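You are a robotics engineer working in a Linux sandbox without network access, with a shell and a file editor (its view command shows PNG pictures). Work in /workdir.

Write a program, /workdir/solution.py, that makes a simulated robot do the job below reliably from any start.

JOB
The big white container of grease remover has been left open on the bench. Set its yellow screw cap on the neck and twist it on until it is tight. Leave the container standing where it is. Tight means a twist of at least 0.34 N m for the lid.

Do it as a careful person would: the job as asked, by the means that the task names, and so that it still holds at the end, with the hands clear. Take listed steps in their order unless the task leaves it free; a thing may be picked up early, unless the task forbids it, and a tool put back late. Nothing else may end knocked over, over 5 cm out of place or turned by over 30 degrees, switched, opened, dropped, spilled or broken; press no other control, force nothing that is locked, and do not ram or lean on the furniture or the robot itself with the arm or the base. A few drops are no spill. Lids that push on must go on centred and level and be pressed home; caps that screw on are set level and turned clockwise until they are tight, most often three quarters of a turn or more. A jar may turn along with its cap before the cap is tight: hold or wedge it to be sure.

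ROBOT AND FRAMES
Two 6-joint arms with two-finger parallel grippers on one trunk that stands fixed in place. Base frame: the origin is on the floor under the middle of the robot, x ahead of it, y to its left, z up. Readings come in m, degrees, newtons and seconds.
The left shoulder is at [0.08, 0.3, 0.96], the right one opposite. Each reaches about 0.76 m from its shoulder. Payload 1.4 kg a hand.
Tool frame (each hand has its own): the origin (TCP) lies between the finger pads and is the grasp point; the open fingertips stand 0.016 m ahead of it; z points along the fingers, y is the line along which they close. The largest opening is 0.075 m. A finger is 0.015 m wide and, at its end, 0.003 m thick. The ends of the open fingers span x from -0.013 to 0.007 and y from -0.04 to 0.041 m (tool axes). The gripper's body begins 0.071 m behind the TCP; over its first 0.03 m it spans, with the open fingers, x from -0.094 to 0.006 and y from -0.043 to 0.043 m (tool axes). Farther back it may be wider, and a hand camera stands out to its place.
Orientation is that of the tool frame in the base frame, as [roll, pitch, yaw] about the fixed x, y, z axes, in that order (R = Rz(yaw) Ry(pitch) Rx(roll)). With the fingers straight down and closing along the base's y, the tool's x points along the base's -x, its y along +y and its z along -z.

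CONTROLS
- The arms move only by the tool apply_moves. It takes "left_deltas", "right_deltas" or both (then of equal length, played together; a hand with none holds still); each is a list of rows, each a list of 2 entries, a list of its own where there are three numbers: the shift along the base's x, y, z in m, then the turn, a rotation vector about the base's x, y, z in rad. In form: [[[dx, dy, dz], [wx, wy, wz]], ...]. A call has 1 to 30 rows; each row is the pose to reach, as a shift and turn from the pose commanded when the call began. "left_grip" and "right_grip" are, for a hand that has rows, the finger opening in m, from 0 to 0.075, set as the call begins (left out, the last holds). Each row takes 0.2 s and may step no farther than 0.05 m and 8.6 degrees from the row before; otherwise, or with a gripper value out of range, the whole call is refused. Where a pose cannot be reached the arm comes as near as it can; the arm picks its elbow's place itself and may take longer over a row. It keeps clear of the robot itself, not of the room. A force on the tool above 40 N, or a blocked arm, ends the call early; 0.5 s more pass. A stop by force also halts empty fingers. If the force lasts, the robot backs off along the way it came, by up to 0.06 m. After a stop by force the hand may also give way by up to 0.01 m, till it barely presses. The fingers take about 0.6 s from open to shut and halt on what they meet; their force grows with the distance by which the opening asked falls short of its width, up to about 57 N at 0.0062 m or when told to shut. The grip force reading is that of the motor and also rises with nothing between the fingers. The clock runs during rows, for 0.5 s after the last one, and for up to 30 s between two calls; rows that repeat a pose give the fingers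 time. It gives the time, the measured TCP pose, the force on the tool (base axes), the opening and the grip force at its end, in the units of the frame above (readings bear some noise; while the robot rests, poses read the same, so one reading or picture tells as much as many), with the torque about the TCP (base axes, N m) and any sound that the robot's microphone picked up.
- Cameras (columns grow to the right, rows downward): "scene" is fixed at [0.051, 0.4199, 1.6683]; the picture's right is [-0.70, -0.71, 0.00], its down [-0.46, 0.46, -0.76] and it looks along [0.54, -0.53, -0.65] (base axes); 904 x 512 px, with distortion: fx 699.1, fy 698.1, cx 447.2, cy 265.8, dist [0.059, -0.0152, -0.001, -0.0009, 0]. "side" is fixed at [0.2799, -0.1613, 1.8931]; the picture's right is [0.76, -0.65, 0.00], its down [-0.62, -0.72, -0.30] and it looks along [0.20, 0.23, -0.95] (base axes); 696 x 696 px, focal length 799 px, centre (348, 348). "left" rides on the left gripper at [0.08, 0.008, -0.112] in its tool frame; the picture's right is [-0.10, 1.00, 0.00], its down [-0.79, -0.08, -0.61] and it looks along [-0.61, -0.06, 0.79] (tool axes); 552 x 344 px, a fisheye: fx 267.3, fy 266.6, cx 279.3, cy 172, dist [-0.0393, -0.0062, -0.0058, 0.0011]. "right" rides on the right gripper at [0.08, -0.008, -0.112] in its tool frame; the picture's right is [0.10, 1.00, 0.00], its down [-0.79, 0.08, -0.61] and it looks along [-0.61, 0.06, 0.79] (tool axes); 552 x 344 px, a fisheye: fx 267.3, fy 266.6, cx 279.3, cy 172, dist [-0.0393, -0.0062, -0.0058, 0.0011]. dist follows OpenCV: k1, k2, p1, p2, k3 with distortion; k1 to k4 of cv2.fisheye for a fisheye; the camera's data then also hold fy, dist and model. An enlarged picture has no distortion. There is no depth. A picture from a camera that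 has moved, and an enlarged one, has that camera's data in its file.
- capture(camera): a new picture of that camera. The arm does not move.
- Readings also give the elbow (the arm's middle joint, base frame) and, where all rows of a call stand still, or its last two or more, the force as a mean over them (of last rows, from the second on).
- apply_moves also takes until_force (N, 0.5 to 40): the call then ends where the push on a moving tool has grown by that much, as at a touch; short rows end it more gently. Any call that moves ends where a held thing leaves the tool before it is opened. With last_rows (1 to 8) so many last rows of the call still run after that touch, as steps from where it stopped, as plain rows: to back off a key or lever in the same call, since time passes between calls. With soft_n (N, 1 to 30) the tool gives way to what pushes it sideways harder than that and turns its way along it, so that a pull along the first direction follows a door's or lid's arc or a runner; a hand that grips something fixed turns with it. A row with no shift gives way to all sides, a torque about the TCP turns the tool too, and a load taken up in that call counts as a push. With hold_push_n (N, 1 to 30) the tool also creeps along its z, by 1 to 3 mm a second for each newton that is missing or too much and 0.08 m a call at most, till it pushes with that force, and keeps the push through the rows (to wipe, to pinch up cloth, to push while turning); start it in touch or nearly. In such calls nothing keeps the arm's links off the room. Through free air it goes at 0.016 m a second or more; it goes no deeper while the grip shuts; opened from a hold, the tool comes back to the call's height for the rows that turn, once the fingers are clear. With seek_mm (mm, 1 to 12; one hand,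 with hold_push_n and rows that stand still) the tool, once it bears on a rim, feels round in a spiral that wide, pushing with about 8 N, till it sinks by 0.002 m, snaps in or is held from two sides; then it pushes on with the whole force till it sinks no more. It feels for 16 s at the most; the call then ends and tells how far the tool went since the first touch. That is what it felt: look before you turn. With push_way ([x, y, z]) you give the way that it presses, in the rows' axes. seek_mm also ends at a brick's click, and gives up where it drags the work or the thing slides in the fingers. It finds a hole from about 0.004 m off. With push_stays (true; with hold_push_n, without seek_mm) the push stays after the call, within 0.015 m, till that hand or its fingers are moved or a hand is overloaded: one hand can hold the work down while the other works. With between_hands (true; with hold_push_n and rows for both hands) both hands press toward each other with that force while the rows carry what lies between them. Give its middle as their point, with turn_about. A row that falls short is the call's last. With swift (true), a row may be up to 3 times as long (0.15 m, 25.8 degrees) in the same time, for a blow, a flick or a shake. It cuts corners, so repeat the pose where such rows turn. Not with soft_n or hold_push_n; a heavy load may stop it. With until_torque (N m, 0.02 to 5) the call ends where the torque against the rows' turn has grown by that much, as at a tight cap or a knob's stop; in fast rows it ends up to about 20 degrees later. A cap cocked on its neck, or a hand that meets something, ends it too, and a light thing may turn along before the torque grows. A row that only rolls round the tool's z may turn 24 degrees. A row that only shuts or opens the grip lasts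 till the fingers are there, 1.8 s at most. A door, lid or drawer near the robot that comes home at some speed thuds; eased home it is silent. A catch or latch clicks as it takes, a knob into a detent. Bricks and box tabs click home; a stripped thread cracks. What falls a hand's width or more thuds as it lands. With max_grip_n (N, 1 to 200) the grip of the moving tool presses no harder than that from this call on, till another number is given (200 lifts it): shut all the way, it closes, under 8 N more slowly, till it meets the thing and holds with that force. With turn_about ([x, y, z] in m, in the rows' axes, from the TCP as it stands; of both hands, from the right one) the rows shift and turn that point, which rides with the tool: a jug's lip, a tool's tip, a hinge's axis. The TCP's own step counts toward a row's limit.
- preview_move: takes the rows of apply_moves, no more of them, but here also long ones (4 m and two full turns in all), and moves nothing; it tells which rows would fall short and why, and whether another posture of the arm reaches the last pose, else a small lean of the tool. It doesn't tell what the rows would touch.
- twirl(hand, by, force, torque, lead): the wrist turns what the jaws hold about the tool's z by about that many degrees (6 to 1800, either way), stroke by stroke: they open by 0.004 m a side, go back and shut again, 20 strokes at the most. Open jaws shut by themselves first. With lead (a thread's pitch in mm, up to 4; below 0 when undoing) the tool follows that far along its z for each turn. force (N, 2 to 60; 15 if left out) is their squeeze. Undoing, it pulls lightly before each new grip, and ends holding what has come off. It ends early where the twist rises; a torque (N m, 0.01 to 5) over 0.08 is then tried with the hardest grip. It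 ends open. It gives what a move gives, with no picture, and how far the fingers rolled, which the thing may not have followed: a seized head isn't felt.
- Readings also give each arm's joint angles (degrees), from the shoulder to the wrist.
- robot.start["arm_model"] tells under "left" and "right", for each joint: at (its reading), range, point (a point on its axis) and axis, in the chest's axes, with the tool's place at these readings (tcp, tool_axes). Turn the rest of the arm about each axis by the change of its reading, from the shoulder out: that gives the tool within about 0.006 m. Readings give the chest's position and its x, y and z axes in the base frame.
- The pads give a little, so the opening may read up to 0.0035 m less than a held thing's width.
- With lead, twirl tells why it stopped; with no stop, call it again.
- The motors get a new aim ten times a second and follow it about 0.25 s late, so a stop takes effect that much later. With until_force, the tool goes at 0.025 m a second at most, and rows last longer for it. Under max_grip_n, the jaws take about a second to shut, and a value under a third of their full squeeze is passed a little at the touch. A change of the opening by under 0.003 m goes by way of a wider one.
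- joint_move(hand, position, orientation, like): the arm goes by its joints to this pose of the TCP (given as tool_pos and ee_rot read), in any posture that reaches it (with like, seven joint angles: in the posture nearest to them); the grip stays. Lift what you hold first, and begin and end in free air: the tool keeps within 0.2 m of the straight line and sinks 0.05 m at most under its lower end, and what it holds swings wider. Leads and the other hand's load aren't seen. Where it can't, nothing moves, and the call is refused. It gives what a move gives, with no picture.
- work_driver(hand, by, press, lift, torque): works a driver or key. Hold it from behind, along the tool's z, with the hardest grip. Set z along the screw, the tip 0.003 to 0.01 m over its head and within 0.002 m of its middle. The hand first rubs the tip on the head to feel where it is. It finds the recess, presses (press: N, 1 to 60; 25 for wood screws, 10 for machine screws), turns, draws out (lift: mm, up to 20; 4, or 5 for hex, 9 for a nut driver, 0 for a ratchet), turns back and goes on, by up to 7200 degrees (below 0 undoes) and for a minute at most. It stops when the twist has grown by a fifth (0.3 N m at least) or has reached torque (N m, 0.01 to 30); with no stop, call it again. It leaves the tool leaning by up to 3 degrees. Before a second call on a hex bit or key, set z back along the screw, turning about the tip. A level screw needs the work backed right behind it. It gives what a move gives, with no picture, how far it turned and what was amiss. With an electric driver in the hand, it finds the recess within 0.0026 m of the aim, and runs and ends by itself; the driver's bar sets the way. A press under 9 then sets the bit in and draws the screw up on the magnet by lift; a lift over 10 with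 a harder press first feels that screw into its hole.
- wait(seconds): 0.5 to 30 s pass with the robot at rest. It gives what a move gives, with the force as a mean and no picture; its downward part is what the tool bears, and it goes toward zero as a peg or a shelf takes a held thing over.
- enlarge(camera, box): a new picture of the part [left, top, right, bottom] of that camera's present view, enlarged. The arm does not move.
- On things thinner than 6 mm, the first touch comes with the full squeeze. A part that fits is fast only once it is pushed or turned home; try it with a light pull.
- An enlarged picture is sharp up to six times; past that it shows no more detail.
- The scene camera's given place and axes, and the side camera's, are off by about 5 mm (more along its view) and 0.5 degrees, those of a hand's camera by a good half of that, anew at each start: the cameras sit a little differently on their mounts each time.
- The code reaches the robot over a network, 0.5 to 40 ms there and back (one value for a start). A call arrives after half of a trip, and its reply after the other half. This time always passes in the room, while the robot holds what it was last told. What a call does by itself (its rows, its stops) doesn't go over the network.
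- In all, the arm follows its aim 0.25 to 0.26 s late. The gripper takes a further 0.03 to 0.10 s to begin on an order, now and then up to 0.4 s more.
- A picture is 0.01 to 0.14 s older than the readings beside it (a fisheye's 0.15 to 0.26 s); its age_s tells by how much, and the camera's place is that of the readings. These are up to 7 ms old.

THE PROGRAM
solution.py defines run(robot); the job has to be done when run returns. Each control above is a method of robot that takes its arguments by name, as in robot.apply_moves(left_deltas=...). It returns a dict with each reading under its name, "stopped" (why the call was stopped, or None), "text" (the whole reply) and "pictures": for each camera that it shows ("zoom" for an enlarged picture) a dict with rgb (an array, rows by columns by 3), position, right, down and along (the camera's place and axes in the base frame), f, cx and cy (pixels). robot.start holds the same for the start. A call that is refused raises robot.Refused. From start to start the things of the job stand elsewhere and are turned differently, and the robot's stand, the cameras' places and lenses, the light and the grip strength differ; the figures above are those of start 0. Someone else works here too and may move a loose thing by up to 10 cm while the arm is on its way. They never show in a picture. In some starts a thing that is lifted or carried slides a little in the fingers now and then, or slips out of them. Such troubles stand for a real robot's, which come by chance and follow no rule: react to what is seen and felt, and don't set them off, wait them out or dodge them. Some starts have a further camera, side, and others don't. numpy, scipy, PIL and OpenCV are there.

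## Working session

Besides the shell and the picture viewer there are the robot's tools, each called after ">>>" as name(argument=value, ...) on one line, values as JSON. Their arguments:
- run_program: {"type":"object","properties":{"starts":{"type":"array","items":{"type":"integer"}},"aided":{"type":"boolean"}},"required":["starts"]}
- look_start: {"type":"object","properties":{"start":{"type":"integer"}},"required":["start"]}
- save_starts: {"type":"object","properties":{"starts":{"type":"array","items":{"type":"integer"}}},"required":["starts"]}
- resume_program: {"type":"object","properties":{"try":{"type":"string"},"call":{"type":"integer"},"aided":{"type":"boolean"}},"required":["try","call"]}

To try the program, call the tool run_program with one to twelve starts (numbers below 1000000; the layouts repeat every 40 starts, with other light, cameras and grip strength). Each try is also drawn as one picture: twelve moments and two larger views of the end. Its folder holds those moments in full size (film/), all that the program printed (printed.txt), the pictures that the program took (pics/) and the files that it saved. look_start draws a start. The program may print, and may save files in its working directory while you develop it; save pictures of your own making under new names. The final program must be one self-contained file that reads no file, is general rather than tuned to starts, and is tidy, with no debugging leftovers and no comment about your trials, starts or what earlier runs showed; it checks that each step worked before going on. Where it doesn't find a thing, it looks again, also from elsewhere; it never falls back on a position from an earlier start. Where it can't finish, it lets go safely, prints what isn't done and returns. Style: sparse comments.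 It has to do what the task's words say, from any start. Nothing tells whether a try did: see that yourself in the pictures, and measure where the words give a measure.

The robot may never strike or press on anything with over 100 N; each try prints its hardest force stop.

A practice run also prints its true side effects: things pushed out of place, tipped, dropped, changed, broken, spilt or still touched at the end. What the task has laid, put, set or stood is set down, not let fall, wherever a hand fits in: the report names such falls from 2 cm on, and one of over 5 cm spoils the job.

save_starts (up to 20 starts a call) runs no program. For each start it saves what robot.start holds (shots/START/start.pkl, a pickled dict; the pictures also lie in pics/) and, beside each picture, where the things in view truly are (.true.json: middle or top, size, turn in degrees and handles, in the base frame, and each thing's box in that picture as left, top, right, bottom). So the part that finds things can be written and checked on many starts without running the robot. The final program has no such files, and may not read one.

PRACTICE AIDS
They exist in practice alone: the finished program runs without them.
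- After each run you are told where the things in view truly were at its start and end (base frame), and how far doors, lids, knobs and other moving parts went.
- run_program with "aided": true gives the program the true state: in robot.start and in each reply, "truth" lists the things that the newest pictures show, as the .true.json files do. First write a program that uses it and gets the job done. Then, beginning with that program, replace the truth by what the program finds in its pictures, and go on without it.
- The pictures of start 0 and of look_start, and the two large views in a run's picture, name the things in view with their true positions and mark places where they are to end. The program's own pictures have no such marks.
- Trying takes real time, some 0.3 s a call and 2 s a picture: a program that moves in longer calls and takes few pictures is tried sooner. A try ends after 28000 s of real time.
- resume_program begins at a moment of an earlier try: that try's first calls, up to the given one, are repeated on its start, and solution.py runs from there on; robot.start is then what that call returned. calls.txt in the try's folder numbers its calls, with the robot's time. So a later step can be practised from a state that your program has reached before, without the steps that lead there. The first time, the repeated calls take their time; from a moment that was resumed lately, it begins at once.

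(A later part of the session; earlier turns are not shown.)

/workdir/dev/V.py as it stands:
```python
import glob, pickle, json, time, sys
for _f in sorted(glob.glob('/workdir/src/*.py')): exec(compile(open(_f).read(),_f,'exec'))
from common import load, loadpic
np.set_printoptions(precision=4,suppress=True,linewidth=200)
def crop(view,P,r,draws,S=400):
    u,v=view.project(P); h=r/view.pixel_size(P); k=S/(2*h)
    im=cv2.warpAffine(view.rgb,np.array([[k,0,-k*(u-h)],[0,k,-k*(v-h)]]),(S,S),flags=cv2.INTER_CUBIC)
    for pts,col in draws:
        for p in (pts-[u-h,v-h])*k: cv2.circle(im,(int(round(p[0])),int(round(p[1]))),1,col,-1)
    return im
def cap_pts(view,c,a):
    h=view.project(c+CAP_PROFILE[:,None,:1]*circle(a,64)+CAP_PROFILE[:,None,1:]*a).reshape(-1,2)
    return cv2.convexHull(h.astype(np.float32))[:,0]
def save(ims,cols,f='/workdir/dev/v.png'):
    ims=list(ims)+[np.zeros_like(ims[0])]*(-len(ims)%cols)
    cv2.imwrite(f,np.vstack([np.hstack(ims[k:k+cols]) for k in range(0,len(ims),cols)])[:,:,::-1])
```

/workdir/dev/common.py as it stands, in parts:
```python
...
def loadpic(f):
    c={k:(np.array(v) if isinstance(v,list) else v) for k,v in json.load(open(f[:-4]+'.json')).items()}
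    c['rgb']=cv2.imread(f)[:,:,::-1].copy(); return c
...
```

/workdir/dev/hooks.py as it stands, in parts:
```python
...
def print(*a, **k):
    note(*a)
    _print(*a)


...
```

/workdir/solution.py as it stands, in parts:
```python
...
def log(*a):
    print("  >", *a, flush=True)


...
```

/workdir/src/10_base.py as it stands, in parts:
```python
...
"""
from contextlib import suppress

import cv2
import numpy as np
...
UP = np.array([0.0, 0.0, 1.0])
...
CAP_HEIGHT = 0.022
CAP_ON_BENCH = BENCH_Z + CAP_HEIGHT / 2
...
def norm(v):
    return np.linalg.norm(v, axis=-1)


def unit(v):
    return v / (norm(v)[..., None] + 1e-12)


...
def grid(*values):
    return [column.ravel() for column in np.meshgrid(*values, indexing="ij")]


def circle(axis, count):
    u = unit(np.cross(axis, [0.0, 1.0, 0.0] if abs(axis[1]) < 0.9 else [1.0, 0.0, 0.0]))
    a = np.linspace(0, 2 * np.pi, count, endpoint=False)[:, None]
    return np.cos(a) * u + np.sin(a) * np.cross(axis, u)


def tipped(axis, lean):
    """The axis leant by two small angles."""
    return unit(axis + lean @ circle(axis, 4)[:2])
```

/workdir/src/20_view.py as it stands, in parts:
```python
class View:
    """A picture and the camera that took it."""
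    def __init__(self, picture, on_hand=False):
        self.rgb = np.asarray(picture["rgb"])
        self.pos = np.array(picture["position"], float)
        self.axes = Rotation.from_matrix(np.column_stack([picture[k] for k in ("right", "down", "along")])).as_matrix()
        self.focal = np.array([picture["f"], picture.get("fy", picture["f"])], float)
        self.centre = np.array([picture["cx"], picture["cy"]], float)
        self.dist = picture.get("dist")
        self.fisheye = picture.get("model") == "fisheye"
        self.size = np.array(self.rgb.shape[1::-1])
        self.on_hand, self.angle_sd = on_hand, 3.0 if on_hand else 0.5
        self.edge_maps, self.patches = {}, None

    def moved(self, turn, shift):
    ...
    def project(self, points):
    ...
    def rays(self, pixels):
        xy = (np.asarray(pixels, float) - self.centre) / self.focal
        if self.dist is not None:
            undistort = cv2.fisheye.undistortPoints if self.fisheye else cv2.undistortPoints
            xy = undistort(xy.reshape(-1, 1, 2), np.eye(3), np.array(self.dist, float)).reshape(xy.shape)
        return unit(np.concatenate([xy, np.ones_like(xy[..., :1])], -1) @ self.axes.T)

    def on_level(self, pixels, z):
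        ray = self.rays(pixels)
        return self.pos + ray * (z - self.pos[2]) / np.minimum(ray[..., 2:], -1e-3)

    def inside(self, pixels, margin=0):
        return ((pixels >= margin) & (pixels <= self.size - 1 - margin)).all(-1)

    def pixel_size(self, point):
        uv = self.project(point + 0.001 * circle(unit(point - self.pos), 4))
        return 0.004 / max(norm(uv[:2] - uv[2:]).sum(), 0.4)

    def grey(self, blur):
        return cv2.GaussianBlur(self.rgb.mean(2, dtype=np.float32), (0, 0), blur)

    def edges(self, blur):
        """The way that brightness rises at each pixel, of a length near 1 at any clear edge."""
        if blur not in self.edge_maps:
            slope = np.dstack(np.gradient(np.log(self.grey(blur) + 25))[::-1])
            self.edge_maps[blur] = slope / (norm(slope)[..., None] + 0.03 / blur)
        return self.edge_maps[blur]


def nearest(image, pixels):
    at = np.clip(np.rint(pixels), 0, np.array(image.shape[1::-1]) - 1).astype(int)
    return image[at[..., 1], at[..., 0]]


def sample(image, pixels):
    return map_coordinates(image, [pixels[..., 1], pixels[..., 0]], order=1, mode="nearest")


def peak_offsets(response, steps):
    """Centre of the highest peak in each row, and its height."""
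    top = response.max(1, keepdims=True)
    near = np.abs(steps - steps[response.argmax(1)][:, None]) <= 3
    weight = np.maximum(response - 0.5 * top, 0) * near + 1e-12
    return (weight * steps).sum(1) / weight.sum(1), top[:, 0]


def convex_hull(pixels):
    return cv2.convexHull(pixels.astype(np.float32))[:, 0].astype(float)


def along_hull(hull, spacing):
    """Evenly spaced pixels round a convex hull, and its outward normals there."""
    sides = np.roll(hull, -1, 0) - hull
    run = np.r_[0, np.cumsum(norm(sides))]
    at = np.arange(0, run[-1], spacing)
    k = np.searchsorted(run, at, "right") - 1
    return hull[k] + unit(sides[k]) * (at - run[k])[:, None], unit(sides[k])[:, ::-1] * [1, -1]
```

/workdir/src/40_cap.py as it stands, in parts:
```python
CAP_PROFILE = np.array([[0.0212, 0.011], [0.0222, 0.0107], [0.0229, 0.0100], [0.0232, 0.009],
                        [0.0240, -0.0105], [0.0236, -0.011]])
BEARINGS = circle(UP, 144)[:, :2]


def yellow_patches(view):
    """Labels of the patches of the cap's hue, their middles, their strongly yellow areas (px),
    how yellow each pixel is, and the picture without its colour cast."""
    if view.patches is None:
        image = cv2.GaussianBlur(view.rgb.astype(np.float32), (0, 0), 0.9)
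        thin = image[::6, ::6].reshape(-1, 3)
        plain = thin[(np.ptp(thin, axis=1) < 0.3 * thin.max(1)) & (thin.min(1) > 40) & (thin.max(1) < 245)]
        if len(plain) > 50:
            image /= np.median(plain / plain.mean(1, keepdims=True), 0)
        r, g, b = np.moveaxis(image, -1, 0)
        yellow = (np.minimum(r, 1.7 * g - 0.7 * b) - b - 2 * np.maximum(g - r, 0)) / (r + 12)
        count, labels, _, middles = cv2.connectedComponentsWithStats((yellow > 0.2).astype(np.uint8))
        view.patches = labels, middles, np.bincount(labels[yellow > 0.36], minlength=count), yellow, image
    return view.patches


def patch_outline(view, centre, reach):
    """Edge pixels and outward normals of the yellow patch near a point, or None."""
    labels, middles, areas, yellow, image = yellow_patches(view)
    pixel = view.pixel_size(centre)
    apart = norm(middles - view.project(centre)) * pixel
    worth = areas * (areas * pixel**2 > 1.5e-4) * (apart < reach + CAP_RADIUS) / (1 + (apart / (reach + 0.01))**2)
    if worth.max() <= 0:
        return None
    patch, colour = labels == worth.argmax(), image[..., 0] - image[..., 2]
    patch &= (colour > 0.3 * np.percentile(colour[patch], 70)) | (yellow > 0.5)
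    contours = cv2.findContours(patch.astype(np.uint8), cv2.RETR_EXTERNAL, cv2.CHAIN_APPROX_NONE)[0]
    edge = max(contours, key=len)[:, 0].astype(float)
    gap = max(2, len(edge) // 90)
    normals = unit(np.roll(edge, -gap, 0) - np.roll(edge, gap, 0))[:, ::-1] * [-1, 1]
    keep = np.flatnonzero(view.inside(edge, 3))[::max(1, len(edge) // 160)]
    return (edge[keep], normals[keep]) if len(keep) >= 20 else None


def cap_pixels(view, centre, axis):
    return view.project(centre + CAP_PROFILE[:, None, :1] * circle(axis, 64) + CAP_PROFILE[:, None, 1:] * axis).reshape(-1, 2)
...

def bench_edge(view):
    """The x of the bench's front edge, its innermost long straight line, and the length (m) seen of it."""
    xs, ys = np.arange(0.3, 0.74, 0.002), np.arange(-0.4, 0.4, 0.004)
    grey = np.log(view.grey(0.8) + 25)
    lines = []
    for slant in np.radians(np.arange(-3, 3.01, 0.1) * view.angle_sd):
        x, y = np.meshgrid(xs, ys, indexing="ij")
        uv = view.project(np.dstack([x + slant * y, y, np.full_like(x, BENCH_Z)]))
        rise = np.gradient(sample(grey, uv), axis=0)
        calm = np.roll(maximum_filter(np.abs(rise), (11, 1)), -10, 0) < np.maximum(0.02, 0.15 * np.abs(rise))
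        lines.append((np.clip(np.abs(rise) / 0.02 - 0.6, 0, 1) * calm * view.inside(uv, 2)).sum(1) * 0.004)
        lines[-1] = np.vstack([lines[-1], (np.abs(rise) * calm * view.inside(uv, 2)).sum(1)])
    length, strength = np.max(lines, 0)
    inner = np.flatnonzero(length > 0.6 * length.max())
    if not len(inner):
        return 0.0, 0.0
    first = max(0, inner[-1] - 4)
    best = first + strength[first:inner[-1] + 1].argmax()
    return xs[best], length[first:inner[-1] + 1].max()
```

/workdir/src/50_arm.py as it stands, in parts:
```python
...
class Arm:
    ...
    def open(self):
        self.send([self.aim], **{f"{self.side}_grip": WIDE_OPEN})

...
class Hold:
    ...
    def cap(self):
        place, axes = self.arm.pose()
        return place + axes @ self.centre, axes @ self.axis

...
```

View /workdir/dev/v1.png

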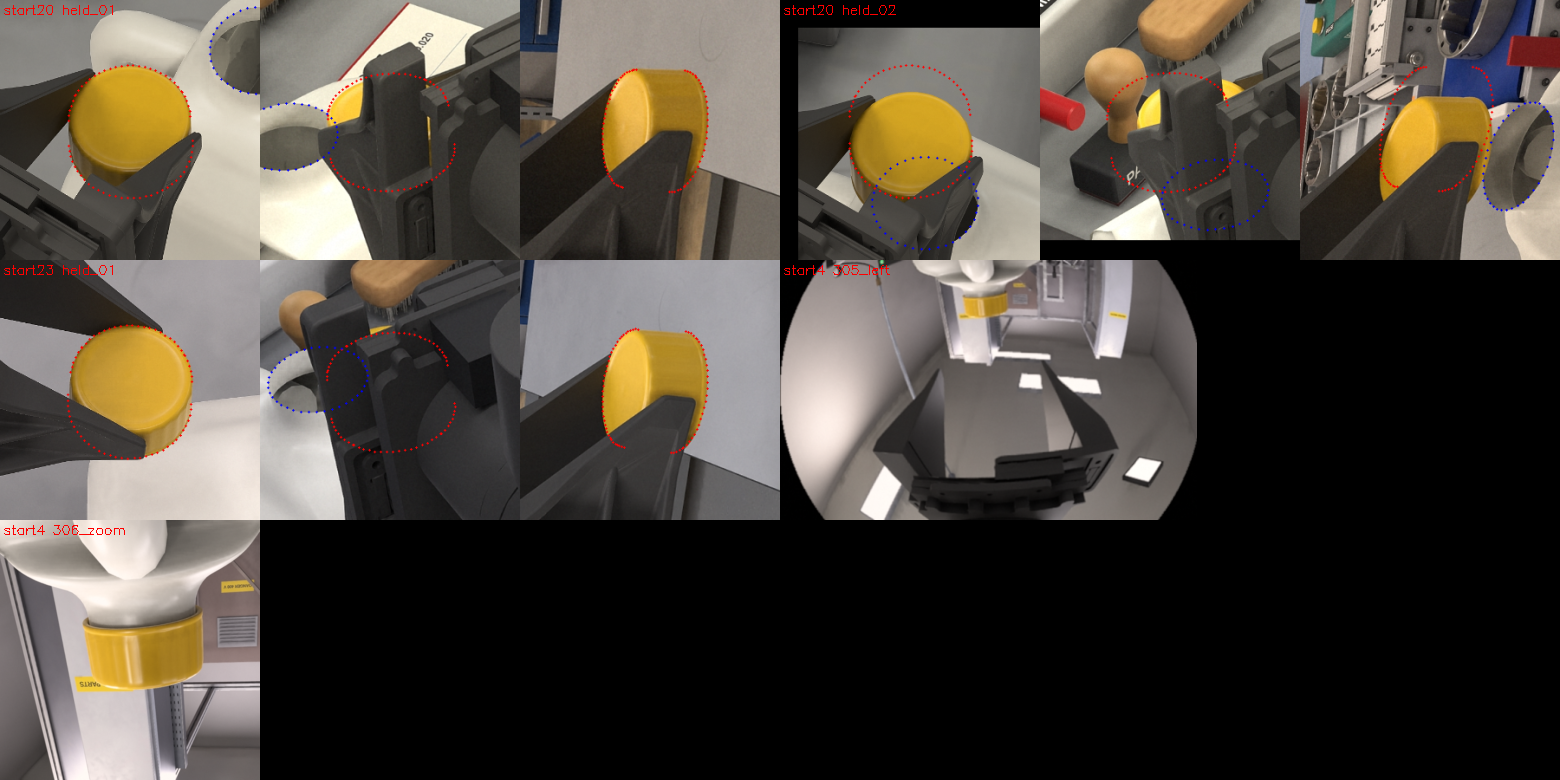

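```bash
cd /workdir; cp src/40_cap.py dev/40_cap_v2.py; python - <<'EOF'
s=open('src/40_cap.py').read()
edge=s[s.index('def bench_edge'):]
new='''CAP_PROFILE = np.array([[0.0212, 0.011], [0.0222, 0.0107], [0.0229, 0.0100], [0.0232, 0.009],
                        [0.0240, -0.0105], [0.0236, -0.011]])
BEARINGS = circle(UP, 144)[:, :2]


def cap_pixels(view, centre, axis):
    return view.project(centre + CAP_PROFILE[:, None, :1] * circle(axis, 64) + CAP_PROFILE[:, None, 1:] * axis).reshape(-1, 2)


def cap_outline(view, centre, axis, spacing):
    return along_hull(convex_hull(cap_pixels(view, centre, axis)), spacing / view.pixel_size(centre))


def cap_likeness(view, centre, axis, shifts, blur):
    """How much of the cap's outline runs along edges of yellow, for each shift of the cap."""
    uv, normals = cap_outline(view, centre, axis, 0.004)
    uv = view.project(view.pos + view.rays(uv) * norm(centre - view.pos) + shifts[:, None])
    edges = view.yellow_edges(max(1.0, blur / view.pixel_size(centre)))
    fall = -(nearest(edges, uv) * normals).sum(-1) * view.inside(uv)
    return (fall * np.abs(fall) * np.where(fall > 0, 1.0, 0.5)).mean(1)


def search_cap(views, centre, axis, reach):
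    """The place within reach where the cap's outline suits the views best, sought from coarse to fine."""
    sight = unit(centre - views[0].pos)
    frame, depth = np.vstack([circle(sight, 4)[:2], sight]), reach
    while True:
        step = max(reach / 9, 0.001)
        across, along = np.arange(-reach, reach + step / 2, step), np.linspace(-depth, depth, 19 if len(views) > 1 else 11)
        shifts = np.column_stack(grid(across, across, along)) @ frame
        likeness = sum(cap_likeness(view, centre, axis, shifts, 0.6 * step) for view in views)
        centre = centre + shifts[likeness.argmax()]
        if step < 0.0015:
            return centre
        reach, depth = 3 * step, 3 * step if len(views) > 1 else 0.6 * depth


def outside_cap(view, edge, centre, axis):
    """How far (m) each pixel lies outside the cap's silhouette."""
    return (edge @ BEARINGS.T - (cap_pixels(view, centre, axis) @ BEARINGS.T).max(0)).max(1) * view.pixel_size(centre)


def edges_near_cap(view, centre, axis, window):
    """The clearest edge from yellow to not yellow by each point of the cap's silhouette, and its weight."""
    pixel = view.pixel_size(centre)
    uv, normals = cap_outline(view, centre, axis, 0.001)
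    steps = np.linspace(-1, 1, 31) * max(window / pixel, 2.0)
    across, out = uv[:, None] + steps[:, None] * normals[:, None], normals[:, None]

    def change(way):
        return norm(np.dstack([sample(plane, across + way) - sample(plane, across - way) for plane in view.colours]))

    side = max(2.0, 0.0006 / pixel) * out
    fading = np.clip((sample(view.yellow, across - side) - sample(view.yellow, across + side)) / 0.25, 0, 1)
    response = np.maximum(change(out) - 2 * change(out[..., ::-1] * [1, -1]), 0) * fading**2
    offset, strength = peak_offsets(response, steps)
    weight = np.clip(strength / 5 - 0.4, 0, 1) * (np.abs(offset) < 0.9 * steps[-1]) * view.inside(uv, 3)
    return uv + offset[:, None] * normals, weight


class CapFit:
    """The cap's pose that explains its outline in one or more views, and the share of the outline found."""

    def __init__(self, views, centre, axis=UP, reach=0.02, tilt_sd=4.0, height_sd=0.03):
        self.centre, self.axis, self.share, self.error = centre, axis, 0.0, np.inf
        if not views:
            return
        spread = np.array([0.03, 0.03, height_sd, np.radians(tilt_sd), np.radians(tilt_sd)])
        self.centre = search_cap(views, centre, axis, reach)
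        x = np.r_[self.centre - centre, 0, 0]

        def misfit(y):
            gaps = [outside_cap(view, edge, centre + y[:3], tipped(axis, y[3:])) * weight for view, edge, weight in points]
            return np.concatenate(gaps + [y / spread])

        for window in (0.003, 0.002, 0.002, 0.0015, 0.001, 0.0008, 0.0008):
            points, shares = [], []
            for view in views:
                edge, weight = edges_near_cap(view, self.centre, self.axis, window)
                scale = max(0.4 * window, 0.6 * view.pixel_size(centre))
                miss = outside_cap(view, edge, self.centre, self.axis) / scale
                points.append((view, edge, np.sqrt(weight / (1 + miss**2)) * 0.3 / scale))
                shares.append(np.mean(weight * (np.abs(miss) < 1.5)))
            result = least_squares(misfit, x, x_scale=[0.001] * 3 + [0.03] * 2, max_nfev=5)
            x = result.x
            self.centre, self.axis = centre + x[:3], tipped(axis, x[3:])
        self.shares = shares  # DEV
        self.share, self.error = max(shares), np.sqrt(np.diag(np.linalg.inv(result.jac.T @ result.jac))[:3].max())

    @property
    def ok(self):
        return self.share > 0.35


def cap_sightings(view, low, high, level=CAP_ON_BENCH):
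    """Fits of a cap at this level to the yellow patches over a box of the bench, the best first."""
    count, labels, _, middles = cv2.connectedComponentsWithStats((view.yellow > 0.2).astype(np.uint8))
    areas = np.bincount(labels[view.yellow > 0.36], minlength=count)
    fits = []
    for middle, area in zip(middles[areas > 20], areas[areas > 20]):
        place = view.on_level(middle, level)
        if (low < place[:2]).all() and (place[:2] < high).all() and 3e-4 < area * view.pixel_size(place)**2 < 6e-3:
            doubt = np.radians(view.angle_sd) * norm(place - view.pos)
            fits.append(CapFit([view], place, reach=0.02, tilt_sd=view.angle_sd, height_sd=doubt))
    return sorted((fit for fit in fits if fit.share > 0.5), key=lambda fit: -fit.share)


'''
open('src/40_cap.py','w').write(new+edge)
s=open('src/20_view.py').read()
s=s.replace('''        self.edge_maps, self.patches = {}, None
''','''        self.edge_maps = {}
''')
s=s.replace('''            slope = np.dstack(np.gradient(np.log(self.grey(blur) + 25))[::-1])
            self.edge_maps[blur] = slope / (norm(slope)[..., None] + 0.03 / blur)
        return self.edge_maps[blur]
''','''            self.edge_maps[blur] = edge_ways(np.log(self.grey(blur) + 25), 0.03 / blur)
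        return self.edge_maps[blur]

    @cached_property
    def colours(self):
        """The red, green and blue planes without the picture's colour cast."""
        image = cv2.GaussianBlur(self.rgb.astype(np.float32), (0, 0), 0.9)
        thin = image[::6, ::6].reshape(-1, 3)
        plain = thin[(np.ptp(thin, axis=1) < 0.3 * thin.max(1)) & (thin.min(1) > 40) & (thin.max(1) < 245)]
        if len(plain) > 50:
            image /= np.median(plain / plain.mean(1, keepdims=True), 0)
        return np.moveaxis(image, -1, 0)

    @cached_property
    def yellow(self):
        r, g, b = self.colours
        return (np.minimum(r, 1.7 * g - 0.7 * b) - b - 2 * np.maximum(g - r, 0)) / (r + 12)

    def yellow_edges(self, blur):
        return edge_ways(cv2.GaussianBlur(np.clip(self.yellow, 0.05, 0.6), (0, 0), blur), 0.04 / blur)


def edge_ways(image, faint):
    slope = np.dstack(np.gradient(image)[::-1])
    return slope / (norm(slope)[..., None] + faint)
''')
open('src/20_view.py','w').write(s)
s=open('src/10_base.py').read()
s=s.replace('from contextlib import suppress\n','from contextlib import suppress\nfrom functools import cached_property\n')
open('src/10_base.py','w').write(s)
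EOF
cat > dev/t15.py <<'EOF'
from V import *
import os, multiprocessing as mp
cv2.setNumThreads(1)
def pairs(run):
    fs=sorted(glob.glob(f'/workdir/runs/{run}/pics/*.png'))
    for a,b in zip(fs,fs[1:]):
        if ('_left' in a or '_right' in a) and '_zoom' in b and '000_' not in a:
            yield a,b
def work(ab):
    a,b=ab; v=View(loadpic(a),True); z=View(loadpic(b),True)
    if norm(v.pos-z.pos)>.003: return None
    d=0.04*z.focal[0]/(z.size[0]/2); g=z.pos+z.axes[:,2]*d
    if (z.yellow>.36).mean()<.05: return None
    t=time.time(); ref=CapFit([z],g,UP,.03); t=time.time()-t
    rng=np.random.default_rng(len(a)+int(a.split('/')[-1][:3])); out=[]
    for reach in (.05,.015):
        g2=ref.centre+rng.uniform(-.6,.6,3)*reach
        f=CapFit([v],g2,UP,reach); f2=CapFit([z],f.centre,UP,.01)
        out.append((round(f.share,2),round(f2.share,2),round(norm(f.centre-ref.centre)*1e3,1),round(norm(f2.centre-ref.centre)*1e3,1)))
    return a,b,ref.share,ref.centre,ref.axis,out,t
if __name__=='__main__':
    todo=[p for run in sys.argv[2:] for p in list(pairs(run))[::int(sys.argv[1])]]
    with mp.Pool(2) as pool: R=[r for r in pool.map(work,todo) if r]
    print(len(R),'time',np.mean([r[-1] for r in R]),'share pct',np.percentile([r[2] for r in R],[0,5,25,50]).round(2), 'dist', np.percentile([o[3] for r in R for o in r[5]],[50,90,99]))
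    bad=[r for r in R if r[2]<.42 or max(o[3] for o in r[5])>2.5]
    for r in bad[:30]: print(r[0].split('/')[3][4:],r[0][-13:],round(r[2],2),[tuple(map(float,o)) for o in r[5]])
    ims=[]
    for r in bad[:18]:
        z=View(loadpic(r[1]),True); ims.append(crop(z,r[3],.045,[(cap_pts(z,r[3],r[4]),(255,0,0))],260))
    if ims: save(ims,6)
EOF
cd dev; time python t15.py 3 029_start0 029_start1 029_start2 029_start4 029_start24 029_start20 029_start5 028_start9
```

```text
74 time 0.15537876374012716 share pct [0.   0.   0.38 0.49] dist [  3.     50.53  110.872]
start0 011_right.png 0.0 [(0.41999998688697815, 0.9900000095367432, 106.4, 112.0), (0.0, 0.0, 7.6, 7.6)]
start0 /064_left.png 0.48 [(0.8199999928474426, 0.9200000166893005, 41.9, 40.3), (0.5799999833106995, 0.9200000166893005, 24.3, 40.3)]
start0 /101_left.png 0.47 [(0.8299999833106995, 0.9200000166893005, 41.5, 40.3), (0.5699999928474426, 0.9200000166893005, 23.8, 40.2)]
start0 /136_left.png 0.47 [(0.8700000047683716, 0.9399999976158142, 38.8, 37.1), (0.8299999833106995, 0.9399999976158142, 38.7, 37.1)]
start0 /170_left.png 0.47 [(0.7599999904632568, 0.9399999976158142, 38.0, 36.4), (0.7699999809265137, 0.9399999976158142, 38.0, 36.4)]
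start0 /203_left.png 0.39 [(0.7799999713897705, 0.9200000166893005, 46.1, 44.4), (0.4699999988079071, 0.5199999809265137, 20.8, 23.5)]
start0 /235_left.png 0.47 [(0.75, 0.949999988079071, 42.8, 41.7), (0.5799999833106995, 0.5, 20.3, 21.8)]
start0 /267_left.png 0.47 [(0.7699999809265137, 0.9399999976158142, 37.6, 36.2), (0.7900000214576721, 0.9399999976158142, 37.8, 36.2)]
start1 /011_left.png 0.0 [(0.10999999940395355, 0.14000000059604645, 75.8, 77.6), (0.2199999988079071, 0.0, 20.9, 20.9)]
start1 /068_left.png 0.3 [(0.75, 0.8899999856948853, 64.9, 63.3), (0.25, 0.27000001072883606, 12.4, 20.1)]
start1 /107_left.png 0.3 [(0.6899999976158142, 0.9100000262260437, 44.7, 42.8), (0.47999998927116394, 0.9100000262260437, 29.7, 42.8)]
start1 /143_left.png 0.32 [(0.699999988079071, 0.8500000238418579, 43.4, 41.7), (0.5099999904632568, 0.8700000047683716, 26.9, 41.6)]
start1 /179_left.png 0.49 [(0.7799999713897705, 0.8500000238418579, 36.6, 35.0), (0.800000011920929, 0.8500000238418579, 36.6, 35.0)]
start1 /215_left.png 0.3 [(0.8100000023841858, 0.8500000238418579, 45.7, 43.1), (0.3100000023841858, 0.28999999165534973, 2.9, 0.9)]
start1 /279_left.png 0.5 [(0.3499999940395355, 0.23000000417232513, 85.1, 52.7), (0.5600000023841858, 0.49000000953674316, 3.3, 0.1)]
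start1 /321_left.png 0.58 [(0.3400000035762787, 0.3499999940395355, 85.4, 61.2), (0.4300000071525574, 0.5600000023841858, 0.8, 0.2)]
start1 /394_left.png 0.03 [(0.5, 0.6499999761581421, 57.6, 57.7), (0.0, 0.0, 14.1, 14.1)]
start2 /176_left.png 0.61 [(0.4000000059604645, 0.4000000059604645, 60.7, 20.4), (0.5099999904632568, 0.6200000047683716, 3.5, 0.1)]
start2 /196_left.png 0.59 [(0.3100000023841858, 0.30000001192092896, 51.4, 33.6), (0.49000000953674316, 0.5899999737739563, 2.3, 0.1)]
start2 /274_left.png 0.46 [(0.36000001430511475, 0.3499999940395355, 99.8, 117.5), (0.4699999988079071, 0.46000000834465027, 0.9, 0.1)]
start4 011_right.png 0.0 [(0.8899999856948853, 1.0, 103.0, 104.0), (0.18000000715255737, 0.0, 28.0, 28.0)]
start4 /067_left.png 0.41 [(0.8500000238418579, 0.8799999952316284, 36.7, 34.9), (0.8500000238418579, 0.8799999952316284, 36.7, 34.9)]
start4 /130_left.png 0.4 [(0.2800000011920929, 0.38999998569488525, 1.2, 1.3), (0.2800000011920929, 0.38999998569488525, 7.3, 2.6)]
start4 /153_left.png 0.38 [(0.20000000298023224, 0.36000001430511475, 49.5, 39.2), (0.3199999928474426, 0.3199999928474426, 15.0, 10.3)]
start4 /227_left.png 0.38 [(0.33000001311302185, 0.4000000059604645, 8.0, 0.0), (0.3199999928474426, 0.36000001430511475, 13.7, 8.9)]
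start4 /276_left.png 0.13 [(0.5, 0.5799999833106995, 102.3, 97.7), (0.12999999523162842, 0.1599999964237213, 19.5, 20.8)]
start4 /298_left.png 0.18 [(0.49000000953674316, 0.5899999737739563, 91.9, 86.5), (0.12999999523162842, 0.18000000715255737, 5.3, 8.9)]
start24 011_right.png 0.0 [(0.9900000095367432, 0.9900000095367432, 93.6, 94.6), (0.0, 0.0, 6.7, 6.7)]
start24 /066_left.png 0.37 [(0.7400000095367432, 0.949999988079071, 50.7, 49.6), (0.5, 0.5099999904632568, 12.2, 12.9)]
start20 011_right.png 0.0 [(0.14000000059604645, 0.0, 45.6, 45.6), (0.20999999344348907, 0.0, 33.2, 33.2)]
real	0m29.573s
user	0m53.528s
sys	0m2.174s
```

```bash
cd /workdir/dev; python - <<'EOF'
s=open('t15.py').read()
s=s.replace("t=time.time(); ref=CapFit([z],g,UP,.03); t=time.time()-t","t=time.time(); ref=max((CapFit([z],z.pos+(g-z.pos)*k,UP,.02) for k in (.6,.8,1,1.25,1.5)),key=lambda f:f.share); t=(time.time()-t)/5")
s=s.replace("for reach in (.05,.015):","for reach in (.05 if norm(ref.centre-z.pos)>.19 else .025,.015):")
s=s.replace("[tuple(map(float,o)) for o in r[5]]","np.array(r[5]).round(2).tolist()")
open('t15.py','w').write(s)
EOF
time python t15.py 2 029_start0 029_start1 029_start2 029_start4 029_start24 029_start20 029_start5 028_start9 029_start18 029_start8 029_start29 029_start3
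```

```text
145 time 0.13440729996253703 share pct [0.   0.02 0.35 0.54] dist [ 0.3   31.41  61.532]
start0 011_right.png 0.0 [[0.09, 0.09, 40.6, 41.7], [0.0, 0.0, 7.6, 7.6]]
start0 /064_left.png 0.31 [[0.78, 0.92, 65.9, 64.5], [0.4, 0.36, 12.8, 12.4]]
start0 /096_left.png 0.08 [[0.29, 0.1, 24.6, 26.5], [0.27, 0.07, 11.7, 5.2]]
start0 /136_left.png 0.35 [[0.83, 0.94, 64.2, 62.6], [0.46, 0.48, 22.2, 24.6]]
start0 /166_left.png 0.07 [[0.31, 0.11, 24.2, 26.1], [0.27, 0.07, 11.8, 1.7]]
start0 /203_left.png 0.38 [[0.58, 0.54, 43.9, 45.3], [0.34, 0.28, 13.2, 15.8]]
start0 /231_left.png 0.13 [[0.32, 0.12, 37.3, 36.2], [0.3, 0.13, 11.3, 6.8]]
start0 /267_left.png 0.42 [[0.61, 0.94, 47.7, 61.4], [0.36, 0.47, 20.1, 28.1]]
start1 /011_left.png 0.0 [[0.07, 0.07, 41.5, 42.2], [0.02, 0.0, 8.7, 8.7]]
start1 /068_left.png 0.29 [[0.28, 0.28, 5.8, 2.7], [0.25, 0.27, 3.4, 3.9]]
start1 /103_left.png 0.06 [[0.21, 0.12, 15.9, 20.7], [0.2, 0.1, 14.7, 19.1]]
start1 /143_left.png 0.3 [[0.33, 0.15, 16.7, 33.0], [0.28, 0.28, 1.3, 3.3]]
start1 /175_left.png 0.07 [[0.2, 0.11, 15.2, 19.9], [0.19, 0.12, 14.7, 20.2]]
start1 /215_left.png 0.39 [[0.46, 0.33, 37.8, 35.6], [0.46, 0.46, 19.3, 25.5]]
start1 /398_left.png 0.32 [[0.49, 0.64, 12.8, 14.7], [0.43, 0.64, 15.9, 14.7]]
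start1 /441_left.png 0.61 [[0.51, 0.48, 7.8, 4.9], [0.51, 0.47, 8.0, 4.9]]
start2 /027_left.png 0.38 [[0.56, 0.48, 18.4, 23.7], [0.39, 0.3, 17.6, 15.0]]
start2 /059_left.png 0.21 [[0.33, 0.25, 25.8, 25.1], [0.29, 0.24, 33.1, 32.9]]
start2 /101_left.png 0.33 [[0.78, 0.94, 34.4, 31.6], [0.38, 0.27, 26.0, 44.7]]
start2 /176_left.png 0.24 [[0.52, 0.62, 17.9, 15.5], [0.53, 0.62, 18.5, 15.5]]
start4 011_right.png 0.01 [[0.08, 0.09, 27.8, 29.5], [0.1, 0.04, 2.8, 10.4]]
start4 /067_left.png 0.26 [[0.42, 0.4, 27.6, 33.3], [0.35, 0.33, 13.0, 26.7]]
start4 /135_left.png 0.4 [[0.27, 0.32, 15.4, 9.7], [0.29, 0.36, 17.4, 17.1]]
start4 /153_left.png 0.38 [[0.3, 0.32, 1.3, 6.8], [0.3, 0.31, 1.3, 6.1]]
start4 /178_left.png 0.39 [[0.35, 0.32, 15.2, 12.4], [0.33, 0.3, 16.1, 12.9]]
start4 /203_left.png 0.36 [[0.35, 0.38, 6.5, 0.8], [0.33, 0.28, 15.5, 10.7]]
start4 /227_left.png 0.37 [[0.34, 0.38, 6.4, 0.4], [0.32, 0.33, 13.5, 9.2]]
start4 /251_left.png 0.39 [[0.35, 0.41, 0.6, 0.2], [0.32, 0.32, 16.5, 10.4]]
start4 /284_left.png 0.13 [[0.1, 0.1, 15.1, 15.0], [0.12, 0.12, 4.8, 1.1]]
start4 /298_left.png 0.1 [[0.12, 0.15, 11.2, 9.6], [0.2, 0.14, 16.8, 19.1]]
real	1m31.588s
user	2m49.553s
sys	0m8.423s
```

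View /workdir/dev/v.png

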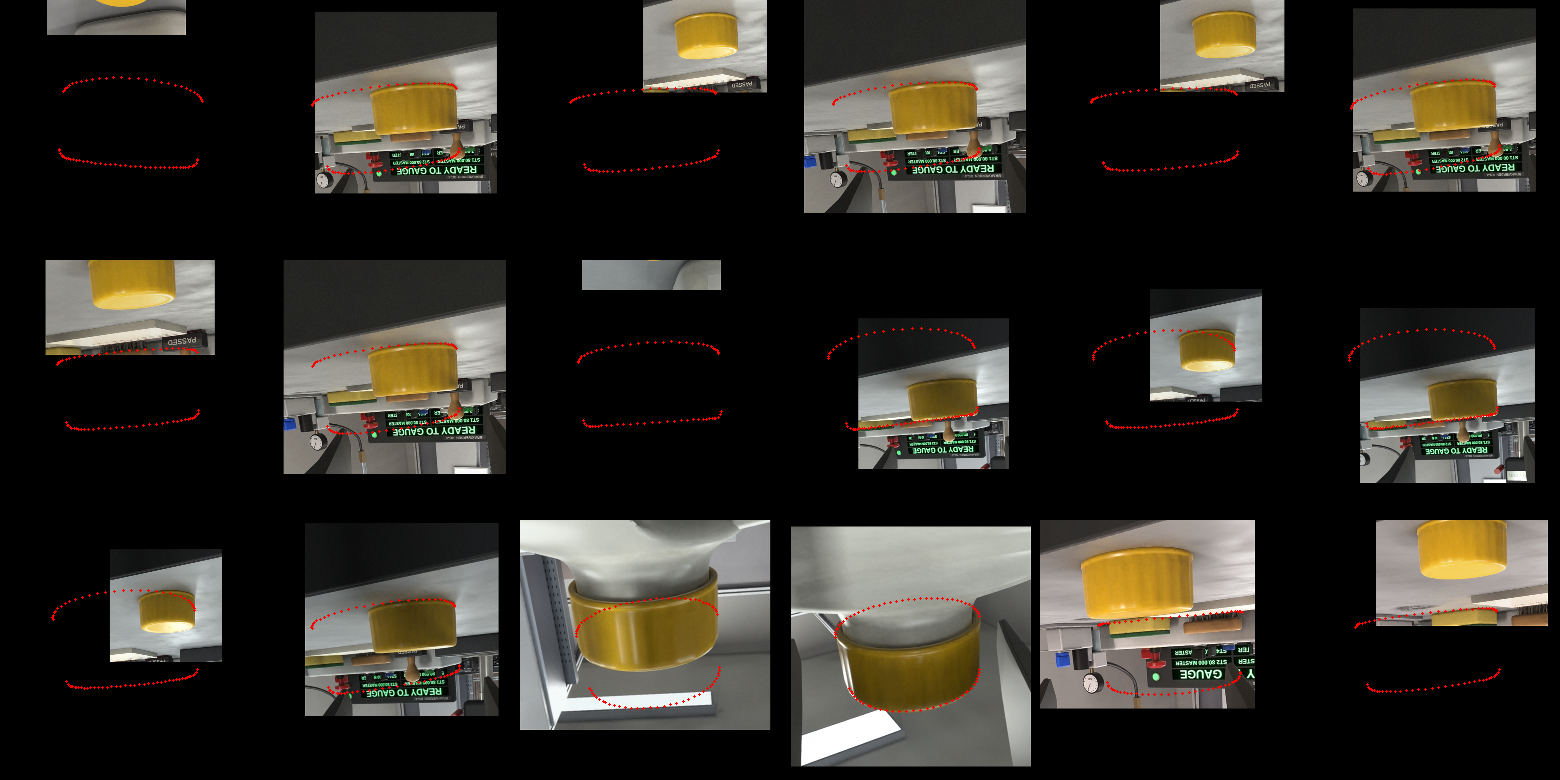

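```bash
cd /workdir/dev; python - <<'EOF'
s=open('t15.py').read()
s=s.replace("d=0.04*z.focal[0]/(z.size[0]/2); g=z.pos+z.axes[:,2]*d","r=z.rays(np.array([z.size/2,[0,z.size[1]/2],[z.size[0],z.size[1]/2]])); g=z.pos+r[0]*0.08/norm(r[1]-r[2])")
s=s.replace("(.6,.8,1,1.25,1.5)","(.8,1,1.25)").replace("/5","/3")
open('t15.py','w').write(s)
EOF
time python t15.py 2 029_start0 029_start1 029_start2 029_start4 029_start24 029_start20 029_start5 028_start9 029_start18 029_start8 029_start29 029_start3
```

```text
145 time 0.13031656879118117 share pct [0.37 0.48 0.57 0.74] dist [ 0.1    1.1   20.366]
start1 /398_left.png 0.64 [[0.36, 0.43, 41.4, 10.1], [0.49, 0.64, 5.8, 0.2]]
start1 /441_left.png 0.51 [[0.5, 0.47, 7.1, 3.9], [0.5, 0.48, 6.5, 3.8]]
start4 /135_left.png 0.37 [[0.31, 0.39, 6.4, 1.0], [0.31, 0.35, 18.3, 3.9]]
start4 /153_left.png 0.39 [[0.32, 0.35, 16.1, 11.0], [0.32, 0.32, 16.4, 11.6]]
start4 /178_left.png 0.39 [[0.35, 0.33, 15.2, 12.6], [0.33, 0.34, 16.5, 19.2]]
start4 /203_left.png 0.38 [[0.32, 0.29, 16.2, 11.1], [0.33, 0.28, 16.5, 11.7]]
start4 /227_left.png 0.39 [[0.35, 0.39, 0.6, 0.1], [0.32, 0.35, 14.0, 9.7]]
start4 /251_left.png 0.4 [[0.36, 0.4, 0.7, 0.3], [0.3, 0.32, 16.1, 10.6]]
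start4 /298_left.png 0.58 [[0.45, 0.5, 40.4, 41.5], [0.43, 0.59, 7.4, 0.1]]
start4 /312_left.png 0.55 [[0.52, 0.51, 32.7, 29.9], [0.51, 0.51, 31.1, 29.8]]
start5 /239_left.png 0.44 [[0.35, 0.38, 6.1, 6.5], [0.37, 0.38, 6.4, 6.4]]
start3 /128_left.png 0.61 [[0.49, 0.48, 0.6, 5.1], [0.41, 0.5, 6.4, 5.4]]
start3 /145_left.png 0.6 [[0.42, 0.45, 6.2, 5.9], [0.43, 0.45, 6.1, 5.9]]
start3 /171_left.png 0.58 [[0.42, 0.47, 6.4, 6.4], [0.49, 0.58, 2.6, 0.2]]
start3 /195_left.png 0.62 [[0.47, 0.48, 6.5, 5.8], [0.46, 0.48, 6.6, 6.2]]
real	1m9.484s
user	2m8.668s
sys	0m6.540s
```

View /workdir/dev/v.png

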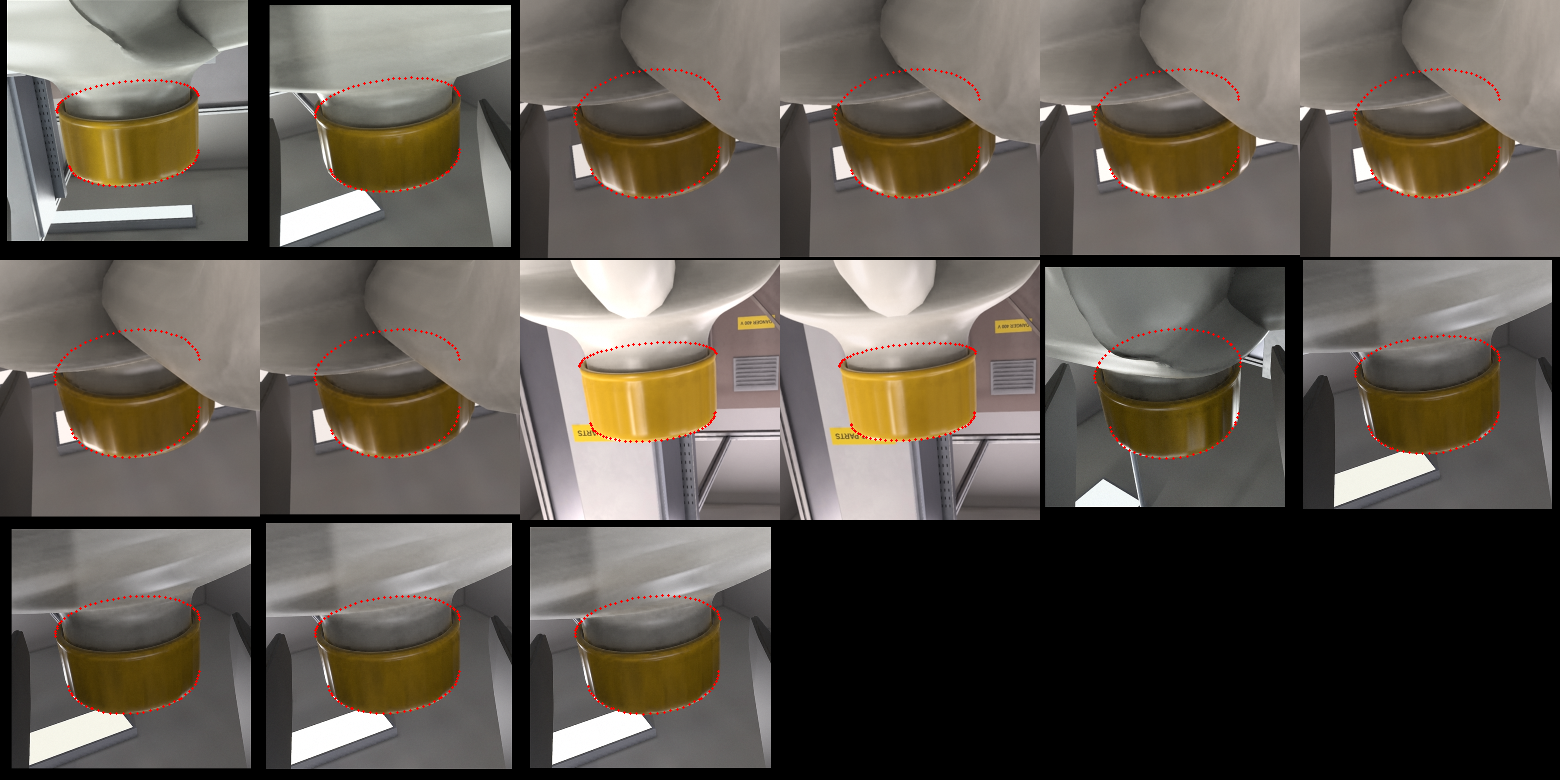

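```bash
cd /workdir; python - <<'EOF'
s=open('src/40_cap.py').read()
a=s.index('def cap_pixels'); b=s.index('def cap_likeness')
s=s[:a]+'''def cap_pixels(view, centre, axis):
    """Pixels that span the cap's silhouette, and those round its opening."""
    rings = view.project(centre + CAP_PROFILE[:, None, :1] * circle(axis, 64) + CAP_PROFILE[:, None, 1:] * axis)
    return rings.reshape(-1, 2), rings[-1]


def cap_outline(view, centre, axis, spacing):
    """Pixels along the silhouette and, from below, the opening's near edge, where the neck may show
    behind; their normals out of the yellow; and which belong to the opening."""
    (uv, normals), (rim, outward) = (along_hull(convex_hull(pixels), spacing / view.pixel_size(centre))
                                     for pixels in cap_pixels(view, centre, axis))
    upward = unit(view.project(centre + 0.001 * axis) - view.project(centre))
    near = (outward @ upward > 0.4) & (unit(centre - CAP_HEIGHT / 2 * axis - view.pos) @ axis > 0.1)
    return np.vstack([uv, rim[near]]), np.vstack([normals, -outward[near]]), np.arange(len(uv) + near.sum()) >= len(uv)


'''+s[b:]
s=s.replace("[0.0240, -0.0105], [0.0236, -0.011]])","[0.0240, -0.0105], [0.0236, -0.011], [0.0222, -0.011]])")
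s=s.replace("    uv, normals = cap_outline(view, centre, axis, 0.004)","    uv, normals, _ = cap_outline(view, centre, axis, 0.004)")
a=s.index('def outside_cap'); b=s.index('def edges_near_cap')
s=s[:a]+'''def outside_cap(view, edge, inner, centre, axis):
    """How far (m) each pixel lies outside the cap's silhouette or, where inner, outside its opening."""
    body, opening = ((pixels @ BEARINGS.T).max(0) for pixels in cap_pixels(view, centre, axis))
    return (edge @ BEARINGS.T - np.where(inner[:, None], opening, body)).max(1) * view.pixel_size(centre)


'''+s[b:]
s=s.replace("    uv, normals = cap_outline(view, centre, axis, 0.001)","    uv, normals, inner = cap_outline(view, centre, axis, 0.001)")
s=s.replace("    return uv + offset[:, None] * normals, weight","    return uv + offset[:, None] * normals, inner, weight")
s=s.replace("by each point of the cap's silhouette","by each point of the cap's outline")
s=s.replace("gaps = [outside_cap(view, edge, centre + y[:3], tipped(axis, y[3:])) * weight for view, edge, weight in points]","gaps = [outside_cap(*point, centre + y[:3], tipped(axis, y[3:])) * weight for *point, weight in points]")
s=s.replace("edge, weight = edges_near_cap(","edge, inner, weight = edges_near_cap(")
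s=s.replace("miss = outside_cap(view, edge, self.centre","miss = outside_cap(view, edge, inner, self.centre")
s=s.replace("points.append((view, edge, np.sqrt","points.append((view, edge, inner, np.sqrt")
s=s.replace("shares.append(np.mean(weight * (np.abs(miss) < 1.5)))","shares.append(np.sum(weight * (np.abs(miss) < 1.5)) / np.sum(~inner))")
open('src/40_cap.py','w').write(s)
EOF
cat > dev/t16.py <<'EOF'
from V import *
for r in (.0212,.0217,.0222,.0227):
    CAP_PROFILE[-1,0]=r; o=[]
    for run,i in (('029_start1',399),('029_start1',442),('029_start4',154),('029_start4',299),('029_start3',129),('029_start3',146),('029_start5',240)):
        z=View(loadpic(f'/workdir/runs/{run}/pics/{i:03d}_zoom.png'),True); rr=z.rays(np.array([z.size/2,[0,z.size[1]/2],[z.size[0],z.size[1]/2]])); g=z.pos+rr[0]*0.08/norm(rr[1]-rr[2])
        f=CapFit([z],g,UP,.02); e,inner,w=edges_near_cap(z,f.centre,f.axis,.0008); m=outside_cap(z,e,inner,f.centre,f.axis)
        o.append(f'{f.share:.2f}/{np.median(m[inner&(w>.5)])*1e3:+.2f}/{norm(f.centre-z.pos)*1e3:.0f}')
    print(r,*o)
EOF
cd dev; python t16.py
```

```text
0.0212 0.97/+0.01/181 0.68/+0.06/145 0.62/+0.03/143 0.87/-0.00/223 0.90/+0.05/143 0.78/-0.06/147 0.70/-0.01/139
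0.0217 0.95/-0.01/181 0.71/+0.05/145 0.64/+0.04/140 0.89/-0.01/223 0.86/-0.02/144 0.90/-0.03/142 0.70/-0.04/139
0.0222 0.95/-0.03/181 0.79/+0.02/142 0.67/+0.04/140 0.87/-0.03/223 0.90/-0.07/143 0.59/-0.01/145 0.69/-0.04/139
0.0227 0.94/-0.03/181 0.81/+0.05/141 0.65/+0.02/140 0.88/-0.04/223 0.91/-0.05/142 0.92/-0.02/142 0.69/-0.08/139
```

```bash
cd /workdir/dev; cat > t17.py <<'EOF'
from V import *
ims=[]
CAP_PROFILE[-1,0]=.0225
for run,i in (('029_start1',399),('029_start4',154),('029_start3',146)):
    z=View(loadpic(f'/workdir/runs/{run}/pics/{i:03d}_zoom.png'),True); rr=z.rays(np.array([z.size/2,[0,z.size[1]/2],[z.size[0],z.size[1]/2]])); g=z.pos+rr[0]*0.08/norm(rr[1]-rr[2])
    f=CapFit([z],g,UP,.02); uv,n,inner=cap_outline(z,f.centre,f.axis,.002)
    ims.append(crop(z,f.centre,.03,[(uv,(255,0,0)),(cap_pixels(z,f.centre,f.axis)[1],(0,0,255))],500))
save(ims,3)
EOF
python t17.py
```

```text
(no output)
```

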